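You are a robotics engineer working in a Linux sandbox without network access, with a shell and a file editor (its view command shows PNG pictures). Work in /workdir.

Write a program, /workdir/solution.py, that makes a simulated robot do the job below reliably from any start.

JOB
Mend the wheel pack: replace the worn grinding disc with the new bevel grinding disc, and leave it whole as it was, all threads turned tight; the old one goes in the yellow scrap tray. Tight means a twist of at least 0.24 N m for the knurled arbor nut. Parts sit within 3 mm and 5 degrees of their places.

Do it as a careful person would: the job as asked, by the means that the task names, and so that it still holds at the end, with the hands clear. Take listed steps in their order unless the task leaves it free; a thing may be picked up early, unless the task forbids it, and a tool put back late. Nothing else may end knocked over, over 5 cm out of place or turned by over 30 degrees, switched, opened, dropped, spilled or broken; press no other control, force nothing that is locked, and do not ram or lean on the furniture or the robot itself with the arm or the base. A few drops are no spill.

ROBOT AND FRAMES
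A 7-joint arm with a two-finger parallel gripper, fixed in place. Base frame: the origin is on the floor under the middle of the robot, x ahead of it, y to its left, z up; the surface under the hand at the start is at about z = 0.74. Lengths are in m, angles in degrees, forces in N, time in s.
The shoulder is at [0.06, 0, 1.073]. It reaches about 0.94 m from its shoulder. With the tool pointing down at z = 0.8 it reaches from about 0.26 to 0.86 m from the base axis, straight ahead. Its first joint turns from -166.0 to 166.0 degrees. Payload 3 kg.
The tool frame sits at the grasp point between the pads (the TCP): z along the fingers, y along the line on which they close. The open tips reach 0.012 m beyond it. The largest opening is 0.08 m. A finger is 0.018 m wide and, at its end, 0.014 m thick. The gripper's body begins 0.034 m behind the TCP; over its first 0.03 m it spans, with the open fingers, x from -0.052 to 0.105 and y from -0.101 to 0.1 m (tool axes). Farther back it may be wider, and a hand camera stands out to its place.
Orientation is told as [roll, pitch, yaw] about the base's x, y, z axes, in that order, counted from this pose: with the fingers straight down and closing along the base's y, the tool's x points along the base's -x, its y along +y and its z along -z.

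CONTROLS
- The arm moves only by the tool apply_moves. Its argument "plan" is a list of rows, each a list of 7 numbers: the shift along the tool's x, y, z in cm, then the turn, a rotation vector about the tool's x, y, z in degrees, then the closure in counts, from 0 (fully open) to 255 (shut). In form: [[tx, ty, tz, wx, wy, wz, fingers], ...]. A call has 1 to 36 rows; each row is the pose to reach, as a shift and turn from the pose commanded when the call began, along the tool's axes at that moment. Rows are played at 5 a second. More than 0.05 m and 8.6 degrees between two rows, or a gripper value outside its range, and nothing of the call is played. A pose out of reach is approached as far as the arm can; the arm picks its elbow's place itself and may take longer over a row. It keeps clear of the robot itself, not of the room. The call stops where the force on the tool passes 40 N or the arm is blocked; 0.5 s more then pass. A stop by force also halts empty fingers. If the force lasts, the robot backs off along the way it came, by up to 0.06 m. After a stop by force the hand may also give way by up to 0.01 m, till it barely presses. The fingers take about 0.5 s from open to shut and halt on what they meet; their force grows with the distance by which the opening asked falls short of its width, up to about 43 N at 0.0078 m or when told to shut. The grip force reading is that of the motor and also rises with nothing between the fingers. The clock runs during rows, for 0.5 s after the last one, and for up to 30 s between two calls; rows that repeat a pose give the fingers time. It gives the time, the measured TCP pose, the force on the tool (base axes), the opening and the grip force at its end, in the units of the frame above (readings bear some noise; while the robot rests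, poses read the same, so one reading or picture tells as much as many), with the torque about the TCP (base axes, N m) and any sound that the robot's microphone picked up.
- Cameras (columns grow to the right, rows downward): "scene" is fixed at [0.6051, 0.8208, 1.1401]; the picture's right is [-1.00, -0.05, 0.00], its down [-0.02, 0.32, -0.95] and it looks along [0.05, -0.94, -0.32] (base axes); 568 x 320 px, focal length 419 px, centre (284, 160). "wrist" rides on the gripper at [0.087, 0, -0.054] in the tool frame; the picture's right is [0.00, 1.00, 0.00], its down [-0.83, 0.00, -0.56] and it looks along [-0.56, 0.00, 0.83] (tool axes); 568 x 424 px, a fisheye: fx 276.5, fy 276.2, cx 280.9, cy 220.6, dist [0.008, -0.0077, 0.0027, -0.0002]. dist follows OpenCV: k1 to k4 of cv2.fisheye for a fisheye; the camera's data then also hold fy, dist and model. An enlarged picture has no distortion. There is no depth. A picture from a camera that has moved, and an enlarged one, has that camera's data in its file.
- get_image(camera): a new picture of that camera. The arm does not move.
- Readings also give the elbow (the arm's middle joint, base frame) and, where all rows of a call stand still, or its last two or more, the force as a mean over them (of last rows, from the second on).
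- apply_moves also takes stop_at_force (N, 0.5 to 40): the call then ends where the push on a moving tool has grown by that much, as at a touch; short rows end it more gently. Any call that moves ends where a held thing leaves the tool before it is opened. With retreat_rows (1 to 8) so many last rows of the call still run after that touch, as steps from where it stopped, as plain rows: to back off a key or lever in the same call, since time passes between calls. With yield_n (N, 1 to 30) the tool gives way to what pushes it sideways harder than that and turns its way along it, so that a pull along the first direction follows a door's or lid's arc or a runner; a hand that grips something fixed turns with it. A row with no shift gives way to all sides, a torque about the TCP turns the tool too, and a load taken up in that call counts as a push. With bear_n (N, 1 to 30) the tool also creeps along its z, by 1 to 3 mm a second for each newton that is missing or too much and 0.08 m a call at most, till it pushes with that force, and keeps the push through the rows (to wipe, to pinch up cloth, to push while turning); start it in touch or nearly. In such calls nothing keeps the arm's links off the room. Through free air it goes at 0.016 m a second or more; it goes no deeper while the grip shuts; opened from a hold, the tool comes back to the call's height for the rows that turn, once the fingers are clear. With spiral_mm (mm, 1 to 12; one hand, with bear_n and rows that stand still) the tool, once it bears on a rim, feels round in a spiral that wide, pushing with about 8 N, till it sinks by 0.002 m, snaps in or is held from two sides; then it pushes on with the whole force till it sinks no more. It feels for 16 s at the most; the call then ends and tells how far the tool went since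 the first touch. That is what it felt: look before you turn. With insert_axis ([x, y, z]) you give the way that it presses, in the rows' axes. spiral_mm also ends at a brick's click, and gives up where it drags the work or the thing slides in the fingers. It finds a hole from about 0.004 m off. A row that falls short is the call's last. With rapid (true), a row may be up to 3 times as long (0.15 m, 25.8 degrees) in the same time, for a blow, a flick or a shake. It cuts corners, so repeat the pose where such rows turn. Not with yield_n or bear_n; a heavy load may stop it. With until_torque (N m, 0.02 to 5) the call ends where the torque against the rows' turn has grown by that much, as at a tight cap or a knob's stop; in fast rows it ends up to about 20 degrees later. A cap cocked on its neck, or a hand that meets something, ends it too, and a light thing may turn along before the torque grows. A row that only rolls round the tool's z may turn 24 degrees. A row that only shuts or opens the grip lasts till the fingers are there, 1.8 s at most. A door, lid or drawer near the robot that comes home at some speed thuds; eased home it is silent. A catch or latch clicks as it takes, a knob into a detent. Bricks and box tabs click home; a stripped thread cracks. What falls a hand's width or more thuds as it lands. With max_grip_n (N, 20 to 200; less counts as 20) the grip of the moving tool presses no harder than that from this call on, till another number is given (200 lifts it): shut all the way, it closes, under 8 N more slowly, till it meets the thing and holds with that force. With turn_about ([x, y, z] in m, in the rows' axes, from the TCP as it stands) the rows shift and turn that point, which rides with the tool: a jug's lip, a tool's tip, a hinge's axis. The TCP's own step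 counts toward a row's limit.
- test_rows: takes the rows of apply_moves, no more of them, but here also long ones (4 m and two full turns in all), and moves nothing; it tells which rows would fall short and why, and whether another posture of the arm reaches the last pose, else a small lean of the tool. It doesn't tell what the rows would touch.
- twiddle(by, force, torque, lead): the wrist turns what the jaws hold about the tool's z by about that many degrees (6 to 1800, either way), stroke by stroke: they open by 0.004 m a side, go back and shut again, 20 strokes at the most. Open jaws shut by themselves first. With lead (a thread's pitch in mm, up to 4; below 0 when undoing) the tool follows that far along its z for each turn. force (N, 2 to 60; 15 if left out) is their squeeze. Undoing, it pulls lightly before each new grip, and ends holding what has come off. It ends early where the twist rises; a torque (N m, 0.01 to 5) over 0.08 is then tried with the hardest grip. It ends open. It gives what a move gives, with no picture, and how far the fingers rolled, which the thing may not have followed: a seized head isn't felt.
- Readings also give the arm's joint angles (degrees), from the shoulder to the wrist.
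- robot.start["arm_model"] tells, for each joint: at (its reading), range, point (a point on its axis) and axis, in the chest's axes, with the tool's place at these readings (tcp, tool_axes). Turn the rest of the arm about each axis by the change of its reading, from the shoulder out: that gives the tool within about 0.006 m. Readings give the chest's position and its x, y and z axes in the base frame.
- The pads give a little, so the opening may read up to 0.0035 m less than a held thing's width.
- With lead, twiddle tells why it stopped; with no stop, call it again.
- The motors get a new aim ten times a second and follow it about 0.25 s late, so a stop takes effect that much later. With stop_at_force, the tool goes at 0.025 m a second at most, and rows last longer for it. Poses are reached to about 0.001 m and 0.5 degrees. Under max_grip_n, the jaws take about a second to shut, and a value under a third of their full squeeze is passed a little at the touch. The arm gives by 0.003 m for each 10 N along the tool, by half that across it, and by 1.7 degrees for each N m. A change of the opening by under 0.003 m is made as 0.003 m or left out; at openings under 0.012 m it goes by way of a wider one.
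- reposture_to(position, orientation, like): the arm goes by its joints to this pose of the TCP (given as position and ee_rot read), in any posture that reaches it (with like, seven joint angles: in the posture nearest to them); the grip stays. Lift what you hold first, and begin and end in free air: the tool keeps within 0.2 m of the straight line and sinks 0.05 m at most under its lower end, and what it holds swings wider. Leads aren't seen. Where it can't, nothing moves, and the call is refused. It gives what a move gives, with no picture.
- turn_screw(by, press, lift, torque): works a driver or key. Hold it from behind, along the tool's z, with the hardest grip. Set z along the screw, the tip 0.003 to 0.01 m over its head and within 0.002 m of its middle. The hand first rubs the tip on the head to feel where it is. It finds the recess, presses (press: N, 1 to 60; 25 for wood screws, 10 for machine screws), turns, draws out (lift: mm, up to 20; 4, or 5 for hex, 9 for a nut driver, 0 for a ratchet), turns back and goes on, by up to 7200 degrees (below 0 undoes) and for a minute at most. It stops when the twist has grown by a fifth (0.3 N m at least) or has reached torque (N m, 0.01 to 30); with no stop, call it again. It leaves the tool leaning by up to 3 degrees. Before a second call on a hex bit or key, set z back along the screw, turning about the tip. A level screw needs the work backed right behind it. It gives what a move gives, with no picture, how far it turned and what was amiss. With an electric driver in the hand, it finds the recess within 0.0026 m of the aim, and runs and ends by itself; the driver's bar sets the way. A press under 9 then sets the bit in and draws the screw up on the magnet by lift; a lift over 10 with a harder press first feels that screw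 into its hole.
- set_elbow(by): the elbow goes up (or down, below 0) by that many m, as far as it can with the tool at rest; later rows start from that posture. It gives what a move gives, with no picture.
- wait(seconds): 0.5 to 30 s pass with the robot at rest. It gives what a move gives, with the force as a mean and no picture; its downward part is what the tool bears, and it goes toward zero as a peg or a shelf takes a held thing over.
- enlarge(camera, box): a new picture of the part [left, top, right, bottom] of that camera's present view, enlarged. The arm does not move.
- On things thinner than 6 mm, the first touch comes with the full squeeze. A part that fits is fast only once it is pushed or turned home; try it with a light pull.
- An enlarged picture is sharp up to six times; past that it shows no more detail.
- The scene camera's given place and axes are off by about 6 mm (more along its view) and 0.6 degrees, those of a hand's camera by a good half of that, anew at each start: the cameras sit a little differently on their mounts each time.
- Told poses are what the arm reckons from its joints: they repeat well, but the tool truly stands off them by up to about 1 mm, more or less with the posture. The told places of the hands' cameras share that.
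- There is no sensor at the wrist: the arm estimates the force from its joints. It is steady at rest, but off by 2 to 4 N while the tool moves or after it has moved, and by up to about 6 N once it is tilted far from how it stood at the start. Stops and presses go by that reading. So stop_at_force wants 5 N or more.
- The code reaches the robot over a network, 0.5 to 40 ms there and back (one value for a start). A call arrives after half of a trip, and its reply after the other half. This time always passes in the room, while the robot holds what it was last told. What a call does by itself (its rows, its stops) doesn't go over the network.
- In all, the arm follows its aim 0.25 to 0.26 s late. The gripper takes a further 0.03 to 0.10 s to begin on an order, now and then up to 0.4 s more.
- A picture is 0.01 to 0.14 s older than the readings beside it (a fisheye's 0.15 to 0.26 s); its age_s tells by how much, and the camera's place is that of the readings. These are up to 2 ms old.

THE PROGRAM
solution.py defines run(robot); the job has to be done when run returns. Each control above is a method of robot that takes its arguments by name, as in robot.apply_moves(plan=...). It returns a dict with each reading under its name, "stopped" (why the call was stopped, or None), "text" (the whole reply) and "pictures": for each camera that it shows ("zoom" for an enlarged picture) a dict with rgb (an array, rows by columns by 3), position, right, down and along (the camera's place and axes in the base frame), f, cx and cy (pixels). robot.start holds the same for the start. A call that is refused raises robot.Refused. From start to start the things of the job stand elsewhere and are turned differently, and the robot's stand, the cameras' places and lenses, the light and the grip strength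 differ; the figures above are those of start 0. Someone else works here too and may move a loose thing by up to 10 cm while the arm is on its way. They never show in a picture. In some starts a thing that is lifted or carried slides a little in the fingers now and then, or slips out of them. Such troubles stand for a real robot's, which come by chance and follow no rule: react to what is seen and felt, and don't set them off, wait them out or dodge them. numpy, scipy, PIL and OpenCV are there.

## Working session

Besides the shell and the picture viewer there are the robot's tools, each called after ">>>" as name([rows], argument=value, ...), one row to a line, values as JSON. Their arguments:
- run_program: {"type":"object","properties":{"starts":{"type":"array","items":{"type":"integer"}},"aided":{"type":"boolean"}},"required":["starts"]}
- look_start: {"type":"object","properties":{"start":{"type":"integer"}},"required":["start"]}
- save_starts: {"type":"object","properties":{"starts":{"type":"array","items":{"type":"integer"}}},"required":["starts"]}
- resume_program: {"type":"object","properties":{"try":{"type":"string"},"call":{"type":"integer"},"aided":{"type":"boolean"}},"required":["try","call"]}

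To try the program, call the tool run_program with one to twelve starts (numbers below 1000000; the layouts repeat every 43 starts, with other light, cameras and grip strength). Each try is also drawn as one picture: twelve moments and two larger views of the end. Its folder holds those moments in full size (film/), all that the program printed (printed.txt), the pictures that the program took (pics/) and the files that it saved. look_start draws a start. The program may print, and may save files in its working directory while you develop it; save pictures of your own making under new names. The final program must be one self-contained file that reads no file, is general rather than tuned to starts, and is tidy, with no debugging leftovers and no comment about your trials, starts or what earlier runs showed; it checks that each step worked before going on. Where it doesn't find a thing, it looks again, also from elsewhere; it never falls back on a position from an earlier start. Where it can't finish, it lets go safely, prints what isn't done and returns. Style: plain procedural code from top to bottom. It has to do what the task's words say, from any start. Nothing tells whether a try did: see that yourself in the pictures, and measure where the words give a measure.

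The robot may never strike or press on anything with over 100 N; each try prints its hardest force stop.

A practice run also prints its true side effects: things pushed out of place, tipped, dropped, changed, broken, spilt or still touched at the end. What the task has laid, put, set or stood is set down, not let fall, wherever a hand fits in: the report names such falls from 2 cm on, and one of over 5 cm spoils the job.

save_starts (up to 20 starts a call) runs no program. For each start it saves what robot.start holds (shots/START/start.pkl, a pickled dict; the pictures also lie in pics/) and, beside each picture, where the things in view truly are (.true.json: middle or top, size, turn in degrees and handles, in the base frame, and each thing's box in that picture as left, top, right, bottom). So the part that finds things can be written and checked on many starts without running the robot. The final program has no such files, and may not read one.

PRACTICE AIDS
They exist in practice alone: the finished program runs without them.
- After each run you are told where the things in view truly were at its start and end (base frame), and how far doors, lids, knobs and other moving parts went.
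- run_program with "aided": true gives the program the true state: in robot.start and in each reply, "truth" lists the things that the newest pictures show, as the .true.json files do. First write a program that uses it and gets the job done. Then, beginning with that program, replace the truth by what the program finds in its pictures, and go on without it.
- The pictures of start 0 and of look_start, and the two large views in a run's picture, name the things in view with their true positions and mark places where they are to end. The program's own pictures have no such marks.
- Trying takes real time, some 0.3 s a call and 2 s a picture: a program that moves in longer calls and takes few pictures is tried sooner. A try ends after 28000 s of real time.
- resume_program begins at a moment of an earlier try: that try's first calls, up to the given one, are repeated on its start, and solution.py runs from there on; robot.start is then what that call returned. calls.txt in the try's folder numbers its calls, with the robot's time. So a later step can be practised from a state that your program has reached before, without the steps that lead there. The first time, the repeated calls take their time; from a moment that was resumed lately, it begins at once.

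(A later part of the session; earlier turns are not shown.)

```bash
cd /workdir && cat src/c_vis.py src/d_map.py
```

```text
# ---------------------------------------------------------------- pictures

def project(cam, points):
    """Pixels (u, v) of base-frame points."""
    d = np.asarray(points, float) - cam["position"]
    x, y, z = d @ cam["right"], d @ cam["down"], d @ cam["along"]
    if cam.get("model") == "fisheye":
        r = np.maximum(np.hypot(x, y), 1e-9)
        a = np.arctan2(r, z)
        k = cam["dist"]
        scale = a * (1 + a * a * (k[0] + a * a * (k[1] + a * a * (k[2] + a * a * k[3])))) / r
    else:
        scale = 1 / np.maximum(z, 1e-3)
    return np.stack([cam["cx"] + cam["f"] * x * scale,
                     cam["cy"] + cam.get("fy", cam["f"]) * y * scale], -1)


def sample(image, uv, outside=0.0):
    """Bilinear values of an image at pixels of shape (n, m, 2)."""
    uv = np.asarray(uv, np.float32)
    return cv2.remap(image, uv[..., 0], uv[..., 1], cv2.INTER_LINEAR,
                     borderMode=cv2.BORDER_CONSTANT, borderValue=(outside,) * 4)


def clear_view(cam):
    """Mask of the pixels that neither the hand, its load nor the lens's rim hides."""
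    rows, cols = cam["rgb"].shape[:2]
    mask = np.zeros((rows, cols), np.uint8)
    mask[3:-3, 3:-3] = 1
    if "tool" not in cam:
        return mask
    tcp, axes, opening = cam["tool"]
    if cam.get("model") == "fisheye":
        v, u = np.mgrid[:rows, :cols]
        mask[np.hypot(u - cam["cx"], v - cam["cy"]) > 1.0 * cam["f"]] = 0
    half = opening / 2
    blocks = [[(x, y, -0.036) for x in (-0.05, 0.034) for y in np.linspace(-0.1, 0.1, 21)]]
    for side in (-1, 1):
        tip = [(x, side * (half + y), z) for x in (-0.011, 0.011)
               for y in (-0.001, 0.017) for z in (-0.009, 0.0135)]
        root = [(x, side * (half + y), z) for x in (-0.013, 0.013)
                for y, z in ((0.006, -0.008), (0.02, 0.0), (0.014, -0.036), (0.036, -0.022), (0.036, -0.036))]
        blocks += [tip, root]
    if cam.get("load"):
        turn = np.linspace(0, 2 * np.pi, 24)
        blocks.append([(cam["load"] * np.cos(t), cam["load"] * np.sin(t), z) for t in turn for z in (-0.005, 0.016)])
    for block in blocks:
        uv = np.clip(project(cam, tcp + np.array(block) @ axes.T), -2e4, 2e4)
        if block is blocks[0]:
            edge = uv[21:]
            cv2.fillPoly(mask, [np.int32(np.vstack([edge, edge[::-1] + (0, 2e3)]))], 0)
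        else:
            cv2.fillConvexPoly(mask, cv2.convexHull(np.int32(uv)), 0)
    return mask


def prepare(cam, tone=None):
    """Adds the channels in which things are sought: log brightness and log colour ratios.

    They count from the given tone, or else from that of the picture's grey areas.
    """
    logs = np.log(cv2.GaussianBlur(cam["rgb"].astype(np.float32), (0, 0), 0.8) + 8)
    channels = np.stack([logs.mean(2), logs[..., 0] - logs[..., 1], logs[..., 2] - logs[..., 1]])
    cam["clear"] = clear_view(cam)
    if tone is None:
        tone = np.median(channels[:, (cam["clear"] > 0) & (np.hypot(*channels[1:]) < 0.4)], 1)
    cam["tone"] = tone
    cam["grey"], cam["red"], cam["blue"] = channels - tone[:, None, None]
    return cam


def axis_frame(axis):
    """Two unit vectors across an axis."""
    a = np.cross(axis, (1.0, 0, 0) if abs(axis[0]) < 0.8 else (0, 1.0, 0))
    a /= np.linalg.norm(a)
    return a, np.cross(axis, a)


def ring_points(cam, shape, foot, axis):
    """Points on those edges of a round part that the camera can see.

    Gives their offsets from the foot, their outward normals in the picture and their ring numbers.
    """
    a, b = axis_frame(axis)
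    offsets, normals, numbers = [], [], []
    for number, (radius, height, faces, _, _) in enumerate(shape["rings"]):
        turn = np.linspace(0, 2 * np.pi, int(24 + 2400 * radius), endpoint=False)
        out = np.outer(np.cos(turn), a) + np.outer(np.sin(turn), b)
        offset = radius * out + height * axis
        eye = cam["position"] - foot - offset
        eye /= np.linalg.norm(eye, axis=1, keepdims=True)
        facing = [np.cos(np.radians(f)) * (out * eye).sum(1) + np.sin(np.radians(f)) * (eye @ axis)
                  for f in faces]
        if len(facing) == 1:
            seen = facing[0] > 0.15
        else:
            seen = (np.maximum(*facing) > 0.06) & (np.minimum(*facing) < -0.06)
        if radius < 0.7 * shape["radius"]:
            seen &= np.sign(sum(faces)) * (eye @ axis) > 0.1
        for cover_radius, cover_height in shape.get("covers", ()):
            if cover_height > height + 1e-4:
                rise = (cover_height - height) / np.maximum(eye @ axis, 0.05)
                passing = offset + rise[:, None] * eye - cover_height * axis
                seen &= np.linalg.norm(passing, axis=1) > cover_radius
        uv = project(cam, foot + offset)
        along = project(cam, foot + offset + 1e-4 * np.cross(axis, out)) - uv
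        normal = along[:, ::-1] * (1, -1) / np.linalg.norm(along, axis=1, keepdims=True)
        normal *= np.sign(((project(cam, foot + offset + 1e-4 * out) - uv) * normal).sum(1))[:, None]
        seen &= sample(cam["clear"], uv[None])[0] > 0
        offsets.append(offset[seen])
        normals.append(normal[seen])
        numbers.append(np.full(seen.sum(), number))
    return np.vstack(offsets), np.vstack(normals), np.concatenate(numbers)


def edge_steps(cam, shape, uv, normals, numbers, shifts, gap):
    """Step of each ring's own channel across its edge, at the given shifts along the normals."""
    steps = np.zeros((len(uv), len(shifts)), np.float32)
    spots = uv[:, None] + shifts[None, :, None] * normals[:, None]
    for number, (_, _, _, channel, sign) in enumerate(shape["rings"]):
        own = numbers == number
        if own.any():
            reach = gap * normals[own][:, None]
            step = sample(cam[channel], spots[own] + reach, np.nan) - sample(cam[channel], spots[own] - reach, np.nan)
            steps[own] = np.nan_to_num(step * sign if sign else np.abs(step))
    return steps


def fit_rings(cam, shape, foot, axis, tilts, windows=(3, 2, 1.2, 0.8, 0.6, 0.6)):
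    """Moves a round part until its edges lie on the picture's; the windows are in mm.

    Gives its foot, its axis and the share of its visible edges that were found.
    """
    share = 0.0
    for window in windows:
        offsets, normals, numbers = ring_points(cam, shape, foot, axis)
        if len(offsets) < 25:
            return foot, axis, 0.0
        uv = project(cam, foot + offsets)
        pixel = cam["f"] * 0.001 / np.linalg.norm(foot - cam["position"])
        shifts = np.linspace(-1, 1, 31) * max(window * pixel, 2.0)
        steps = edge_steps(cam, shape, uv, normals, numbers, shifts, max(1.2, 0.2 * pixel))
        best = np.argmax(steps * (1 - 0.4 * (shifts / shifts[-1]) ** 2), 1)
        strength = steps[np.arange(len(uv)), best]
        peak = np.maximum(steps - 0.6 * strength[:, None], 0) * (np.abs(shifts - shifts[best][:, None]) < 2.5)
        miss = (peak * shifts).sum(1) / (peak.sum(1) + 1e-9) / pixel
        found = (strength > 0.04) & (best > 0) & (best < len(shifts) - 1)
        share = np.mean(found & (np.abs(miss) < 0.3))
        a, b = axis_frame(axis)
        moves = [0.001 * e for e in np.eye(3)]
        if tilts:
            moves += [np.cross(e, offsets) * np.radians(1) for e in (a, b)]
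        slope = np.stack([((project(cam, foot + offsets + 0.1 * m) - uv) * normals).sum(1) * 10 / pixel
                          for m in moves], 1)
        change = np.zeros(len(moves))
        for spread in (window, window / 2, window / 4):
            weight = found * np.minimum(strength / 0.15, 1) / (1 + ((miss - slope @ change) / spread) ** 2) ** 2
            change = np.linalg.solve(slope.T @ (weight[:, None] * slope) + 0.01 * np.eye(len(moves)),
                                     slope.T @ (weight * miss))
        foot = foot + 0.001 * change[:3]
        if tilts:
            axis = Rotation.from_rotvec(np.radians(change[3] * a + change[4] * b)).apply(axis)
    return foot, axis, share


def best_shifts(cam, shape, foot, axis, reach, count):
    """The places across the line of sight, within reach of the foot, where the edges match best."""
    offsets, normals, numbers = ring_points(cam, shape, foot, axis)
    if len(offsets) < 25:
        return []
    sight = (foot - cam["position"]) / np.linalg.norm(foot - cam["position"])
    a, b = axis_frame(sight)
    ticks = np.arange(-reach, reach + 1e-6, 0.0007)
    grid = (ticks[:, None, None] * a + ticks[None, :, None] * b).reshape(-1, 3)
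    uv = project(cam, foot + offsets)
    slide = project(cam, foot + grid) - project(cam, foot)
    gap = max(1.5, cam["f"] * 0.0007 / np.linalg.norm(foot - cam["position"]))
    score = np.zeros(len(grid))
    for number, (_, _, _, channel, sign) in enumerate(shape["rings"]):
        own = numbers == number
        if own.any():
            spots = uv[own][None] + slide[:, None]
            step = (sample(cam[channel], spots + gap * normals[own], np.nan)
                    - sample(cam[channel], spots - gap * normals[own], np.nan))
            score += np.clip(np.nan_to_num(step * sign if sign else np.abs(step)), 0, 0.3).sum(1)
    score = score.reshape(len(ticks), -1)
    peaks = np.flatnonzero(score == ndimage.maximum_filter(score, 5))
    return [foot + grid[i] for i in peaks[np.argsort(-score.flat[peaks])][:count]]


def locate(cam, shape, middle, axes, reach, tilts):
    """Best fit of a round part near a guessed middle, begun from the given axes until one fits very well."""
    best = (middle, axes[0], 0.0)
    for axis in axes:
        if best[2] > 0.9:
            break
        for start in best_shifts(cam, shape, middle - shape["height"] / 2 * axis, axis, reach, 2):
            fits = [best, fit_rings(cam, shape, start, axis, False)]
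            if tilts:
                fits.append(fit_rings(cam, shape, fits[1][0], axis, True, (1.5, 1.0, 0.8, 0.6, 0.6)))
                fits.append(fit_rings(cam, shape, start, axis, True))
            best = max(fits, key=lambda fit: fit[2])
    return fit_rings(cam, shape, best[0], best[1], tilts, (0.8, 0.6, 0.6)) if best[2] else best


def circle_in(cam, middle, axis, radius):
    """The pixels of a circle."""
    turn = np.linspace(0, 2 * np.pi, 90)[None, :, None]
    a, b = axis_frame(axis)
    return project(cam, middle + radius * (np.cos(turn) * a + np.sin(turn) * b))


def has_tint(cam, part, foot, axis):
    """Whether a thing at this pose is yellow or not, as that part is."""
    uv = circle_in(cam, foot + part["height"] / 2 * axis, axis, part["face"])
    values = sample(cam["blue"], uv)[sample(cam["clear"], uv) > 0]
    return len(values) > 10 and (np.median(values) < YELLOW) == part["yellow"]


def nut_reversed(cam, foot, axis):
    """Whether the nut is seen to lie the other way round: its bore has the wider chamfer on the underside."""
    facing = unit(cam["position"] - foot) @ axis
    face = foot + NUT["height"] * axis * (facing > 0)
    inner, middle, outer = (sample(cam["grey"], circle_in(cam, face, axis, r)) for r in (0.00675, 0.0073, 0.00785))
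    underside = np.median(np.abs(outer - middle)) > np.median(np.abs(middle - inner))
    return abs(facing) > 0.5 and underside == (facing > 0)


def remounted(cam, error):
    """A wrist camera's data with the error of its mount (mm and degrees, in the tool's axes) taken out."""
    axes = cam["tool"][1]
    turn = Rotation.from_rotvec(axes @ error[3:6], degrees=True).as_matrix()
    return dict(cam, position=cam["position"] + axes @ error[:3] / 1000,
                **{name: turn @ cam[name] for name in ("right", "down", "along")})


def come_to_rest():
    note(state["robot"].wait(seconds=0.5))
    check_hold()


def wrist_picture(reply, name, masked):
    cam = dict(reply["pictures"][name], tool=(state["tcp"], state["axes"], state["opening"]))
    # The camera's told place and the tool's differ by a steady amount; all places count as the tool's do.
    state["camera offsets"].append(cam["position"] - state["tcp"] - state["axes"] @ CAMERA)
    cam["position"] = cam["position"] - np.median(state["camera offsets"], 0)
    if masked and state["held"]:
        cam["load"] = state["held"]["radius"] + 0.003
    return remounted(cam, state["mount error"])


def wide_view():
    """A whole picture of the wrist camera."""
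    come_to_rest()
    state["wide"] = prepare(wrist_picture(state["robot"].get_image(camera="wrist"), "wrist", True))
    return state["wide"]


def close_view(point, radius, masked=True):
    """An enlarged picture of the wrist camera round a point."""
    come_to_rest()
    wide = state["wide"]
    as_then = wide["tool"][0] + wide["tool"][1] @ ((point - state["tcp"]) @ state["axes"])
    half = int(np.clip(wide["f"] * radius / np.linalg.norm(as_then - wide["position"]), 36, 150))
    u, v = np.clip(project(wide, as_then), half, np.array(wide["rgb"].shape[1::-1]) - half).astype(int).tolist()
    reply = state["robot"].enlarge(camera="wrist", box=[u - half, v - half, u + half, v + half])
    return prepare(wrist_picture(reply, "zoom", masked), wide["tone"])


# ---------------------------------------------------------------- the table from above

def ground(middle, z, half):
    """A square grid of points at height z, CELL apart."""
    ticks = np.arange(-half, half + 1e-6, CELL)
    return np.stack(np.broadcast_arrays(middle[0] + ticks[None, :], middle[1] + ticks[:, None], z), -1)


def from_above(cam, channel, grid):
    """A channel of the picture laid on a grid; NaN where the grid isn't seen."""
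    uv = project(cam, grid)
    return np.where(sample(cam["clear"], uv) > 0, sample(cam[channel], uv), np.nan).astype(np.float32)


def match_sides(views, grid, sides, angles, cap):
    """Best place for a set of straight edges: (middle, angle, score from 0 to 1).

    A side is (axis of its normal, offset along it, its middle, its length, weight) in the thing's
    own axes; the weight is above 0 where the view rises along that axis. A side whose middle is
    not 0 marks where an edge must have ended, and can only lower the score.
    """
    slopes = []
    for view in views:
        slopes.append([np.roll(view, -2, axis) - np.roll(view, 2, axis) for axis in (1, 0)])
    seen = np.isfinite(slopes).all(1, keepdims=True)
    slopes = np.where(seen, slopes, 0)
    slopes *= np.minimum(1, cap / (np.linalg.norm(slopes, axis=1, keepdims=True) + 1e-6)) / cap
    gx, gy = np.float32(slopes.sum(0) / np.maximum(seen.sum(0), 1))
    size = len(grid)
    centre = (size - 1) / 2
    full = sum(abs(w) * length for _, _, middle, length, w in sides if middle == 0)

    def best_at(angle):
        c, s = np.cos(np.radians(angle)), np.sin(np.radians(angle))
        back = np.array([[c, -s, centre * (1 - c + s)], [s, c, centre * (1 - s - c)]])
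        turned = [cv2.warpAffine(np.float32(g), back, (size, size), flags=cv2.INTER_LINEAR | cv2.WARP_INVERSE_MAP)
                  for g in (c * gx + s * gy, c * gy - s * gx)]
        score = 0
        for axis, offset, middle, length, weight in sides:
            cells = int(length / CELL) | 1
            line = cv2.blur(turned[axis], (cells, 1) if axis else (1, cells), borderType=cv2.BORDER_CONSTANT)
            shift = (middle, offset) if axis else (offset, middle)
            move = np.array([[1, 0, -shift[0] / CELL], [0, 1, -shift[1] / CELL]])
            share = weight * length / full * cv2.warpAffine(line, move, (size, size))
            score = score + (share if middle == 0 else np.minimum(share, 0))
        _, top, _, (u, v) = cv2.minMaxLoc(cv2.GaussianBlur(score, (0, 0), 1.0))
        return grid[0, 0, :2] + CELL * (back @ (u, v, 1)), angle, top

    rough = max((best_at(angle) for angle in angles), key=lambda found: found[2])
    return max((best_at(rough[1] + d) for d in np.arange(-2, 2.1, 0.5)), key=lambda found: found[2])


def rectangle(length, width):
    """The sides of a rectangle that is brighter than its ground."""
    return [(0, -length / 2, 0, width, 1), (0, length / 2, 0, width, -1),
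            (1, -width / 2, 0, length, 1), (1, width / 2, 0, length, -1)]


def steepness(view):
    """How much a view from above changes over a few cells."""
    smooth = cv2.GaussianBlur(view, (0, 0), 1.0)
    return np.hypot(*[np.roll(smooth, -2, axis) - np.roll(smooth, 2, axis) for axis in (0, 1)])


def ring_mean(view, inner, outer):
    """Mean of a view from above over a ring round each cell."""
    ticks = np.arange(-int(outer / CELL), int(outer / CELL) + 1) * CELL
    distance = np.hypot(ticks[:, None], ticks[None, :])
    ring = np.float32((distance >= inner) & (distance <= outer))
    return cv2.filter2D(np.float32(view), -1, ring / ring.sum())


def arbor_in(cam):
    """Where a picture shows the pack's green and brown discs above its dark base, or None."""
    grid = ground((0.4, 0.1), TABLE, 0.8)[::2, ::2]
    toward = np.arctan2(cam["position"][1] - grid[..., 1], cam["position"][0] - grid[..., 0])
    votes = 1.0
    for radius, height, likeness in ((0.028, 0.064, -cam["red"] / 0.25), (0.027, 0.101, cam["red"] / 0.3),
                                     (0.028, 0.064, -cam["grey"] / 0.5), (0.052, 0.015, -cam["grey"] / 0.3)):
        likeness = np.float32(np.clip(likeness, 0, 1) * cam["clear"])
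        rims = [grid + np.stack(np.broadcast_arrays(radius * np.cos(toward + turn), radius * np.sin(toward + turn),
                                                    height), -1) for turn in (-0.7, 0, 0.7)]
        votes = votes * np.mean([sample(likeness, project(cam, rim)) for rim in rims], 0)
    return grid[votes > 0.9 * votes.max()].mean(0) if votes.max() > 0.3 else None


def likely_spots(cams, part, around, half):
    """The places on the table, best first, where the pictures show a lone thing of the part's size and tint."""
    grid = ground(around, TABLE + 0.014, half)
    score = 0
    for cam in cams:
        grey, blue = from_above(cam, "grey", grid), from_above(cam, "blue", grid)
        busy = np.clip(np.nan_to_num(steepness(grey) + steepness(blue)) / 0.3 - 0.15, 0, 1)
        lone = ring_mean(busy, 0, part["radius"]) - 0.7 * ring_mean(busy, part["radius"] + 0.014, part["radius"] + 0.026)
        face = ring_mean((blue < YELLOW) == part["yellow"], part["face"] - 0.003, part["face"] + 0.003)
        hub = ring_mean(blue > YELLOW, 0.008, 0.014)
        score = np.maximum(score, lone * (face * hub) ** 2)
    peaks = (score == ndimage.maximum_filter(score, 21)) & (score > 0.12)
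    away = np.linalg.norm(grid[peaks][:, :2] - around[:2], axis=1)
    rank = score[peaks] - 0.5 * away + 0.3 * (away < 0.025)
    return [at_height(spot, TABLE + 0.002) for spot in grid[peaks][np.argsort(-rank)]]


def bare_spots(cam):
    """Places of bare table near the arbor, each with a cost: lowest for wide room on the robot's side."""
    arbor = state["arbor"]
    grid = ground(arbor, TABLE, 0.34)
    grey, red, blue = (from_above(cam, channel, grid) for channel in ("grey", "red", "blue"))
    plain = (steepness(grey) < 0.07) & (np.hypot(red, blue) < 0.15)
    areas, _ = ndimage.label(plain)
    away = np.linalg.norm(grid - arbor, axis=2)
    beside = areas[plain & (away < 0.13)]
    if len(beside) == 0:
        return []
    room = ndimage.distance_transform_edt(np.pad(areas == np.bincount(beside).argmax(), 1))[1:-1, 1:-1] * CELL
    wish = polar(max(distance_out(arbor) - 0.17, 0.36), azimuth(arbor), TABLE)
    cost = 10 * np.linalg.norm(grid - wish, axis=2) + 100 * np.maximum(0.065 - room, 0)
    out = distance_out(np.moveaxis(grid, 2, 0))
    good = (room > 0.04) & (away > 0.15) & (out > 0.33) & (out < 0.76)
    good[np.arange(len(grid)) % 5 > 0] = good[:, np.arange(len(grid)) % 5 > 0] = False
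    return sorted(zip(cost[good], grid[good]), key=lambda spot: spot[0])[:12]
```

```bash
cd /workdir && cat src/e_plan.py src/f_find.py
```

```text
# ---------------------------------------------------------------- what is in the hand's way

def post(middle, radius, low, high):
    """Points on an upright cylinder."""
    rims = [(radius, z) for z in np.arange(high, low, -0.005)] + [(r, high) for r in np.arange(0, radius, 0.004)]
    return np.array([(middle[0] + r * np.cos(t), middle[1] + r * np.sin(t), z)
                     for r, z in rims for t in np.linspace(0, 2 * np.pi, int(1 + 1400 * r), endpoint=False)])


def sheet(corner, first, second, spacing):
    """Points on a parallelogram."""
    a, b = (np.linspace(0, 1, int(np.linalg.norm(side) / spacing) + 2) for side in (first, second))
    return (corner + a[:, None, None] * first + b[None, :, None] * second).reshape(-1, 3)


def map_board(cams, around, half):
    """Notes the peg board and its pegs, if the pictures show it."""
    grid = ground(around, TABLE + 0.008, half)
    middle, angle, score = match_sides([from_above(cam, "grey", grid) for cam in cams], grid,
                                       rectangle(0.232, 0.161), range(0, 180, 3), 0.25)
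    if score > 0.55:
        along, across, _ = turned("z", angle).T
        top = at_height(middle, TABLE + 0.008)
        pegs = [top + x * along + y * across for x in (-0.078, 0, 0.078) for y in (-0.043, 0.043)]
        state["things"]["board"] = (sheet(top - 0.118 * along - 0.083 * across, 0.236 * along, 0.166 * across, 0.005), 0.001)
        state["things"]["collars"] = (np.vstack([post(peg, 0.015, top[2], TABLE + 0.014) for peg in pegs]), 0.005)
        state["things"]["pegs"] = (np.vstack([post(peg, 0.005, top[2], TABLE + 0.024) for peg in pegs]), 0.007)


def map_tray(cams, around, half):
    """Notes the scrap tray, and tells whether the pictures show it."""
    grid = ground(around, TABLE + 0.028, half)
    views = [np.clip(-from_above(cam, "blue", grid), 0.1, 0.8) for cam in cams]
    middle, angle, score = match_sides(views, grid, rectangle(0.14, 0.12), range(0, 180, 4), 0.4)
    if len(cams) == 1:
        # A wall that is seen from outside widens the outline down to its foot.
        eye = (cams[0]["position"] - at_height(middle, TABLE)) @ turned("z", angle)
        sides = [(axis, offset - weight * max(-weight * eye[axis] - abs(offset), 0) * 0.028 / eye[2], 0, length, weight)
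                 for axis, offset, _, length, weight in rectangle(0.14, 0.12)]
        middle, angle, score = match_sides(views, grid, sides, angle + np.arange(-4, 5, 2), 0.4)
    if score < 0.5:
        return False
    state["tray"] = (at_height(middle, TRAY_FLOOR), turned("z", angle))
    corners = at_height(middle, TABLE) + np.array([(-1, -1, 0), (1, -1, 0), (1, 1, 0), (-1, 1, 0)]) * (0.067, 0.057, 0) @ turned("z", angle).T
    walls = [sheet(corners[i - 1], corners[i] - corners[i - 1], 0.028 * UP, 0.005) for i in range(4)]
    state["things"]["tray"] = (np.vstack(walls), 0.008)
    return True


def map_leaflet(cams):
    """Notes the sloping leaflet behind the arbor by its lower edge, if the pictures show it."""
    heading = azimuth(state["arbor"])
    grid = ground(polar(distance_out(state["arbor"]) + 0.2, heading, 0), TABLE + 0.005, 0.45)
    middle, angle, score = match_sides([from_above(cam, "grey", grid) for cam in cams], grid,
                                       [(0, 0, 0, 0.4, 1), (0, 0, 0.27, 0.1, -2), (0, 0, -0.27, 0.1, -2)],
                                       heading + np.arange(-44, 45, 2), 0.25)
    if score > 0.55:
        back, across, _ = turned("z", angle).T
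        face = sheet(at_height(middle, TABLE) - 0.22 * across, 0.44 * across, 0.175 * back + 0.265 * UP, 0.012)
        state["things"]["leaflet"] = (face, 0.025)


def map_cap(cams, around):
    """Notes the blue cap that stands near the leaflet, if the pictures show it."""
    grid = ground(around, TABLE + 0.018, 0.4)
    blue = np.mean([(from_above(cam, "blue", grid) > 0.3) & (from_above(cam, "red", grid) < -0.3) for cam in cams], 0)
    blue = ring_mean(blue, 0, 0.014)
    if blue.max() > 0.45:
        peak = grid.reshape(-1, 3)[blue.argmax()]
        middle = grid[(blue > 0.7 * blue.max()) & (np.linalg.norm(grid - peak, axis=2) < 0.04)].mean(0)
        state["things"]["cap"] = (post(middle, 0.014, TABLE, TABLE + 0.038), 0.015)


def hand_boxes(opening):
    """Lowest and highest corners of the boxes that hold one half of the hand, in the tool's axes."""
    half = opening / 2
    return np.array([((-0.009, half, 0), (0.009, half + 0.015, 0.012)),
                     ((-0.01, half, -0.012), (0.01, half + 0.019, 0)),
                     ((-0.012, half, -0.034), (0.012, half + 0.032, -0.012)),
                     ((-0.036, 0, -0.13), (0.04, 0.104, -0.034)),
                     ((-0.052, 0, -0.13), (0, 0.104, -0.043)),
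                     ((0.04, 0, -0.12), (0.106, 0.05, -0.052)),
                     ((0.04, 0, -0.12), (0.125, 0.05, -0.068))])


def lowest_of_hand(axes, opening):
    """How far the hand reaches down below the TCP."""
    boxes = hand_boxes(opening)
    down = -axes[2]
    return np.max(np.max(boxes * (down[0], abs(down[1]), down[2]), 1).sum(1))


def wrist_of(tcp, axes):
    """The point of the tool's axis at the wrist, and the wrist's middle."""
    neck = tcp - 0.207 * axes[:, 2]
    out = neck - SHOULDER
    return neck, neck - 0.088 * unit(out - (out @ axes[:, 2]) * axes[:, 2])


def strain(tcp, axes):
    """A cost for how near a pose takes the arm to its full stretch, or the wrist to a contortion."""
    out = wrist_of(tcp, axes)[1] - SHOULDER
    stretch = np.linalg.norm(out)
    if stretch > STRETCH:
        return np.inf
    at_wrist = np.arccos((FOREARM ** 2 + stretch ** 2 - UPPER_ARM ** 2) / (2 * FOREARM * stretch))
    slope = np.arcsin(out[2] / stretch) - at_wrist - np.radians(12)
    inward = axes[:, 2] @ (np.sin(slope) * unit(at_height(out, 0)) - np.cos(slope) * UP)
    sideways = np.degrees(np.arctan2(axes[:, 2] @ unit(np.cross(UP, out)), max(inward, 0) + 0.1))
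    spin = yaw_of(axes, azimuth(tcp) + MID_SPIN) - azimuth(tcp) + sideways
    return (80 * max(stretch - 0.7, 0) + 15 * max(0.1 - inward, 0) + 100 * max(-0.1 - inward, 0)
            + (sideways / 40) ** 2 + max(abs(spin - MID_SPIN) - 145, 0))


def gap_to(points, tcp, axes, opening):
    """Least distance of the hand and the forearm from the points; below 0 where one lies inside."""
    local = (points - tcp) @ axes
    local[:, 1] = np.abs(local[:, 1])
    gaps = []
    for low, high in hand_boxes(opening):
        outside = np.maximum(low - local, local - high)
        gaps.append(np.min(np.linalg.norm(np.maximum(outside, 0), axis=1) + np.minimum(outside.max(1), 0)))
    neck, wrist = wrist_of(tcp, axes)
    left = unit(np.cross(UP, wrist - SHOULDER))
    elbow = wrist + 0.3 * unit(SHOULDER + 0.13 * UP - wrist)
    for a, b, radius in ((tcp - 0.15 * axes[:, 2], neck, 0.055), (neck, wrist, 0.052),
                         (wrist, elbow, 0.052), (wrist + 0.035 * left, elbow + 0.035 * left, 0.045)):
        share = np.clip((points - a) @ (b - a) / ((b - a) @ (b - a)), 0, 1)
        gaps.append(np.linalg.norm(points - a - share[:, None] * (b - a), axis=1).min() - radius)
    return min(gaps)


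def obstacles(part):
    """What the hand must keep clear of while it handles a part: (points, the gap wished for)."""
    arbor = state["arbor"]
    stack = np.vstack([post(arbor, 0.028, TABLE, FLANGE["seat"]), post(arbor, 0.018, FLANGE["seat"], STUD_TOP)])
    things = [*state["things"].values(), (post(arbor, 0.062, TABLE, TABLE + 0.016), 0.001), (stack, 0.02)]
    for other in (NUT, FLANGE, WORN, NEW):
        place = state["places"][other["name"]]
        if other is not part and not on_arbor(place):
            things.append((post(place, other["radius"], TABLE, place[2] + other["height"]), 0.01))
    return things


def cheapest(choices, things, opening):
    """Of the choices (cost, TCP, axes), the cheapest once the arm's stretch and the hand's room are counted in."""
    best = (35.0, None, None)
    for cost, tcp, axes in choices:
        if cost >= best[0]:
            break
        if tcp[2] - lowest_of_hand(axes, opening) < TABLE:
            continue
        cost += strain(tcp, axes)
        way_in = (tcp, tcp - 0.06 * axes[:, 2])
        for points, wished in things:
            if cost >= best[0]:
                break
            near = points[np.linalg.norm(points - tcp, axis=1) < 0.2 + 2 * (points[:, 2] - TABLE)]
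            if len(near):
                gap = min(gap_to(near, position, axes, opening) for position in way_in)
                cost += 4 * np.clip(1 - gap / wished, 0, 1) ** 2 + (10 - 2500 * gap if gap < 0 else 0)
        if cost < best[0]:
            best = (cost, tcp, axes)
    return best[1:]


def best_pose(choices, opening, part):
    """The cheapest of the choices that the arm can take: its TCP and axes."""
    choices = sorted(choices, key=lambda choice: choice[0])
    things = obstacles(part)
    for _ in range(15):
        tcp, axes = cheapest(choices, things, opening)
        if tcp is None:
            break
        if within_reach(tcp, axes):
            return tcp, axes
        choices = [choice for choice in choices if np.abs(choice[2] - axes).max() > 0.1]
    raise Setback(f"the hand has no room or reach at the {part['name']}'s place")


def hand_poses(place, lean, pointing=-UP):
    """The hand's turns about a direction, with a lean that lifts its camera's side: (cost, axes)."""
    return [(abs(spin) / 150, tool_axes(azimuth(place) + spin, pointing) @ turned("y", lean))
            for spin in range(-100, 191, 10)]


def plan_grip(part, foot, axis):
    """TCP and axes for taking a loose part by its rim; unless it lies right side up, so that it can be turned up."""
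    choices = []
    if abs(axis[2]) < 0.6:
        heading = np.degrees(np.arctan2(axis[1], axis[0]))
        for cost, about, lean in ((0, 180, -33), (1, 180, -20), (2, 0, 45), (3, 180, 0), (4, 0, 30), (8, 0, 0)):
            axes = tool_axes(heading + about) @ turned("y", lean)
            choices.append((cost, foot + 0.01 * axis - 0.005 * axes[:, 2], axes))
        return best_pose(choices, part["width"] + 0.013, part)
    leans = [(3 + abs(lean) / 8 if lean else 0, lean) for lean in range(-30, 31, 5)]
    if axis[2] < 0:
        foot, axis = foot + part["height"] * axis, -axis
        leans = [(0, -33), (5, 0), (8, 15), (8, -15), (9, 30)]
    for cost, lean in leans:
        cos, sin = np.cos(np.radians(lean)), abs(np.sin(np.radians(lean)))
        for more, axes in hand_poses(foot, lean, -axis):
            for shallow in (0, 0.0015, 0.003):
                height = max(part["hold"], 0.0135) + 0.012 * (cos - 1) + 0.009 * sin + shallow
                tcp = foot + 0.01 * axis - axes[:, 2] * (height - 0.01) / cos
                choices.append((cost + more + 1000 * shallow, tcp, axes))
    return best_pose(choices, part["width"] + 0.013, part)


def plan_release(part, spots):
    """TCP and axes for setting the held part on one of the spots (cost, place).

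    It goes down right side up if the hand can lean that far, else on its edge, else upside down.
    """
    offset, axis = state["in hand"]
    slant = np.degrees(np.arctan2(axis[0], -axis[2]))
    tilts = [(3 + abs(tilt) / 8 if tilt else 0, tilt) for tilt in range(-40, 41, 5)]
    tilts += [(10, 87), (10, -87), (11, 93), (11, -93), (18, 180), (18, -180)]
    choices = []
    for cost, tilt in tilts:
        for more, axes in hand_poses(spots[0][1], slant - tilt):
            foot, rise = axes @ offset, (axes @ axis)[2]
            depth = part["radius"] * abs(np.sin(np.radians(tilt))) + part["height"] * max(-rise, 0) - foot[2]
            fall = max(lowest_of_hand(axes, part["width"]) - depth, 0)
            if fall < 0.012:
                shift = (-foot[0], -foot[1], depth + fall + 0.001)
                choices += [(cost + more + 400 * fall + extra, spot + shift, axes) for extra, spot in spots]
    return best_pose(choices, part["width"] + 0.009, part)

# ---------------------------------------------------------------- finding things

def on_arbor(place):
    return place[2] > TABLE + 0.09


def middle_of(part, foot, axis):
    return foot + part["height"] / 2 * axis


def look_from(place, back=0.0, z=CRUISE, spin=0, aside=0):
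    """Takes the hand over a place, or so far short of it and so many degrees aside."""
    heading = azimuth(place) + aside
    travel(polar(np.clip(distance_out(place) - back, 0.38, 0.785), heading, z), tool_axes(heading + spin))


def sight(part, foot, reach=0.012, axes=(UP,), in_hand=False):
    """Looks closely for a part near a guessed foot and the likeliest axis first: (foot, axis, camera), or None."""
    middle = middle_of(part, foot, axes[0])
    cam = close_view(middle, part["radius"] + reach + 0.008, not in_hand)
    mounted = on_arbor(foot) and not in_hand
    if mounted and part["seat"] < NUT["seat"]:
        stud = [(0.0065 if z > 0.146 else 0.0105, TABLE + z - foot[2]) for z in np.arange(0.164, 0.122, -0.005)]
        part = dict(part, covers=part.get("covers", []) + stud)
    foot, axis, share = locate(cam, part, middle, axes, reach, not mounted)
    if share < 0.62 or np.linalg.norm(foot - middle) > reach + 0.04 or not has_tint(cam, part, foot, axis):
        return None
    # The flange is alike on both sides, and a part on its edge shows too little to overrule the guess.
    if part is FLANGE and axis[2] < -0.6 or abs(axis[2]) < 0.6 and axis @ axes[0] < -0.8:
        foot, axis = foot + part["height"] * axis, -axis
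    if part is NUT and not mounted and nut_reversed(cam, foot, axis):
        foot, axis = foot + part["height"] * axis, -axis
    flat = np.sign(axis[2]) * UP
    if not in_hand and angle_between(axis, flat) < np.degrees(0.0015 / part["radius"]):
        foot, axis, _ = fit_rings(cam, part, foot, flat, False, (0.8, 0.6, 0.6))
    return foot, axis, cam


def along_sight(cam, point, z):
    """The point at height z that the camera sees in line with the given one."""
    eye = cam["position"]
    return eye + (point - eye) * (z - eye[2]) / (point[2] - eye[2])


def find_arbor():
    """Finds the wheel pack roughly, and then from close by."""
    for heading in (None, 30, -20, 80):
        if heading is not None:
            travel(polar(0.45, heading, 1.08), tool_axes(heading))
        place = arbor_in(wide_view())
        if place is None:
            place = arbor_in(prepare(dict(state["robot"].get_image(camera="scene")["pictures"]["scene"])))
        if place is not None:
            look_from(place, 0.14, 1.06)
            place = arbor_in(wide_view())
        if place is not None:
            state["arbor"] = place
            return
    raise Setback("the wheel pack is not in sight")


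def calibrate(sightings):
    """Finds the error of the wrist camera's mount from sightings of the nut with the hand turned differently."""
    def misses(guess):
        top = at_height(state["arbor"][:2] + guess[6:] / 1000, STUD_TOP)
        out = [guess[:3] / 4, guess[3:6] / 0.4]
        for foot, _, cam in sightings:
            seen = foot + (STUD_TOP - NUT["seat"]) * UP
            distance = np.linalg.norm(seen - cam["position"])
            true = remounted(cam, guess)
            out.append((project(true, top) - project(cam, seen)) / cam["f"] * distance / 0.00025)
            out.append([(np.linalg.norm(top - true["position"]) / distance - 1) / 0.007])
        return np.concatenate(out)

    fit = optimize.least_squares(misses, np.zeros(8), loss="soft_l1", f_scale=2)
    if np.median(np.abs(fit.fun)) > 2:
        raise Setback("the sightings of the nut disagree")
    state["mount error"] = fit.x[:6]
    state["arbor"] = state["arbor"] + (*fit.x[6:] / 1000, 0)


def survey():
    """Finds the pack, the tray, the new disc and what stands near them, and calibrates the wrist camera."""
    state["mount error"] = np.zeros(6)
    find_arbor()
    cams = [state["wide"]]
    for aside in (-20, 20):
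        look_from(state["arbor"], 0.14, 1.06, aside=aside)
        cams.append(wide_view())
    sightings = []
    for spin, z in ((None, None), (135, 0.95), (90, 0.935), (45, 0.925), (-45, CRUISE)):
        if spin is not None:
            move(at_height(state["arbor"], z), tool_axes(azimuth(state["arbor"]) + spin))
        seen = sight(NUT_HOME, at_height(state["arbor"], NUT["seat"]), 0.024)
        if seen:
            sightings.append(seen)
            state["arbor"] = at_height(seen[0], TABLE)
        elif spin is None:
            raise Setback("the nut is not in sight")
    if len(sightings) < 4:
        raise Setback("the nut is not seen clearly")
    calibrate(sightings)
    arbor = state["arbor"]
    state["places"] = {part["name"]: at_height(arbor, part["seat"]) for part in (NUT, FLANGE, WORN)}
    cams = [remounted(cam, state["mount error"]) for cam in cams]
    map_leaflet(cams)
    map_cap(cams, arbor)
    map_board(cams, arbor, 0.55)
    for aside in (None, 40, -40):
        if aside:
            look_from(arbor, 0.1, 1.06, aside=aside)
            cams.append(wide_view())
        spots = likely_spots(cams, NEW, arbor, 0.5)
        if spots and map_tray(cams, arbor, 0.55):
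            state["places"][NEW["name"]] = spots[0]
            return
    raise Setback("the scrap tray or the new disc is not in sight")


def over_pack(spin=0):
    """Takes the hand over the pack and measures its axis anew. Gives the foot of its topmost part."""
    mounted = [part for part in (NUT, FLANGE, WORN, NEW) if on_arbor(state["places"][part["name"]])]
    top = (mounted + [SPACER])[0]
    for reach in (0.008, 0.02):
        travel(at_height(state["arbor"], CRUISE), tool_axes(azimuth(state["arbor"]) + spin))
        seat = at_height(state["arbor"], top["seat"])
        seen = top is NUT and sight(NUT_HOME, seat, reach) or sight(top, seat, reach)
        if seen:
            foot, _, cam = seen
            seated = abs(foot[2] - top["seat"]) < 0.003
            state["arbor"] = at_height(along_sight(cam, foot, top["seat"]) if seated else foot, TABLE)
            return foot
        find_arbor()
    raise Setback(f"the {top['name']} is not seen on the pack")


def find_loose(part):
    """Looks for a part where it was last, then round about, whichever way it lies. Gives its foot and axis."""
    last, expected = state["places"][part["name"]], state["lies"].get(part["name"], UP)
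    axes = [expected, UP, -UP] + [turned("z", heading)[0] for heading in range(0, 360, 30)]
    for back, z, aside in ((0, CRUISE, 0), (0.14, 1.06, 0), (0.1, 1.06, -25), (0.1, 1.06, 25), (0.35, 1.06, 0)):
        look_from(last, back, z, aside=aside)
        for spot in likely_spots([wide_view()], part, last, 0.4)[:3]:
            if np.linalg.norm((spot - last)[:2]) > 0.03 or back:
                look_from(spot)
                wide_view()
            seen = sight(part, spot + part["height"] / 2 * (UP - expected), 0.016, axes)
            if seen and TABLE < middle_of(part, *seen[:2])[2] < TABLE + 0.05:
                state["places"][part["name"]], state["lies"][part["name"]] = seen[:2]
                return seen[:2]
    raise Setback(f"the {part['name']} is not in sight")


def find_tray():
    """Takes the hand over the scrap tray and measures its place anew."""
    for back, z, aside in ((0.02, 0.98, 0), (0.14, 1.06, 0), (0.1, 1.06, 25), (0.1, 1.06, -25)):
        look_from(state["tray"][0], back, z, aside=aside)
        for _ in range(3):
            last = state["tray"][0]
            if not map_tray([wide_view()], last, 0.35):
                break
            if np.linalg.norm(state["tray"][0] - last) < 0.025 and z < 1:
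                return
            z = 0.98
            look_from(state["tray"][0], 0.02, z)
    raise Setback("the scrap tray is not in sight")


def measure_hold(part):
    """Notes how the part sits in the fingers, and tells whether that is straight and true."""
    tcp, axes = state["tcp"], state["axes"]
    offset, axis = state["in hand"]
    if angle_between(axis, -UP) > 45:
        return False
    seen = sight(part, tcp + axes @ offset, 0.008, [axes @ turned("y", lean) @ axis for lean in (0, -20, 20)], True)
    if not seen:
        return False
    offset, axis, eye = (seen[0] - tcp) @ axes, seen[1] @ axes, (seen[2]["position"] - tcp) @ axes
    state["in hand"] = (offset, axis)
    if angle_between(axis, -UP) > np.degrees(0.0013 / part["radius"]) or np.hypot(*offset[:2]) > 0.003:
        return False
    # The grooves of the pads centre a straight part, which tells its distance from the camera.
    middle = middle_of(part, offset, axis)
    middle = eye + (middle - eye) * eye[0] / (eye[0] - middle[0])
    state["in hand"] = ((middle[2] + part["height"] / 2) * UP, -UP)
    return -0.0025 < state["in hand"][0][2] - part["hold"] < 0.005
```

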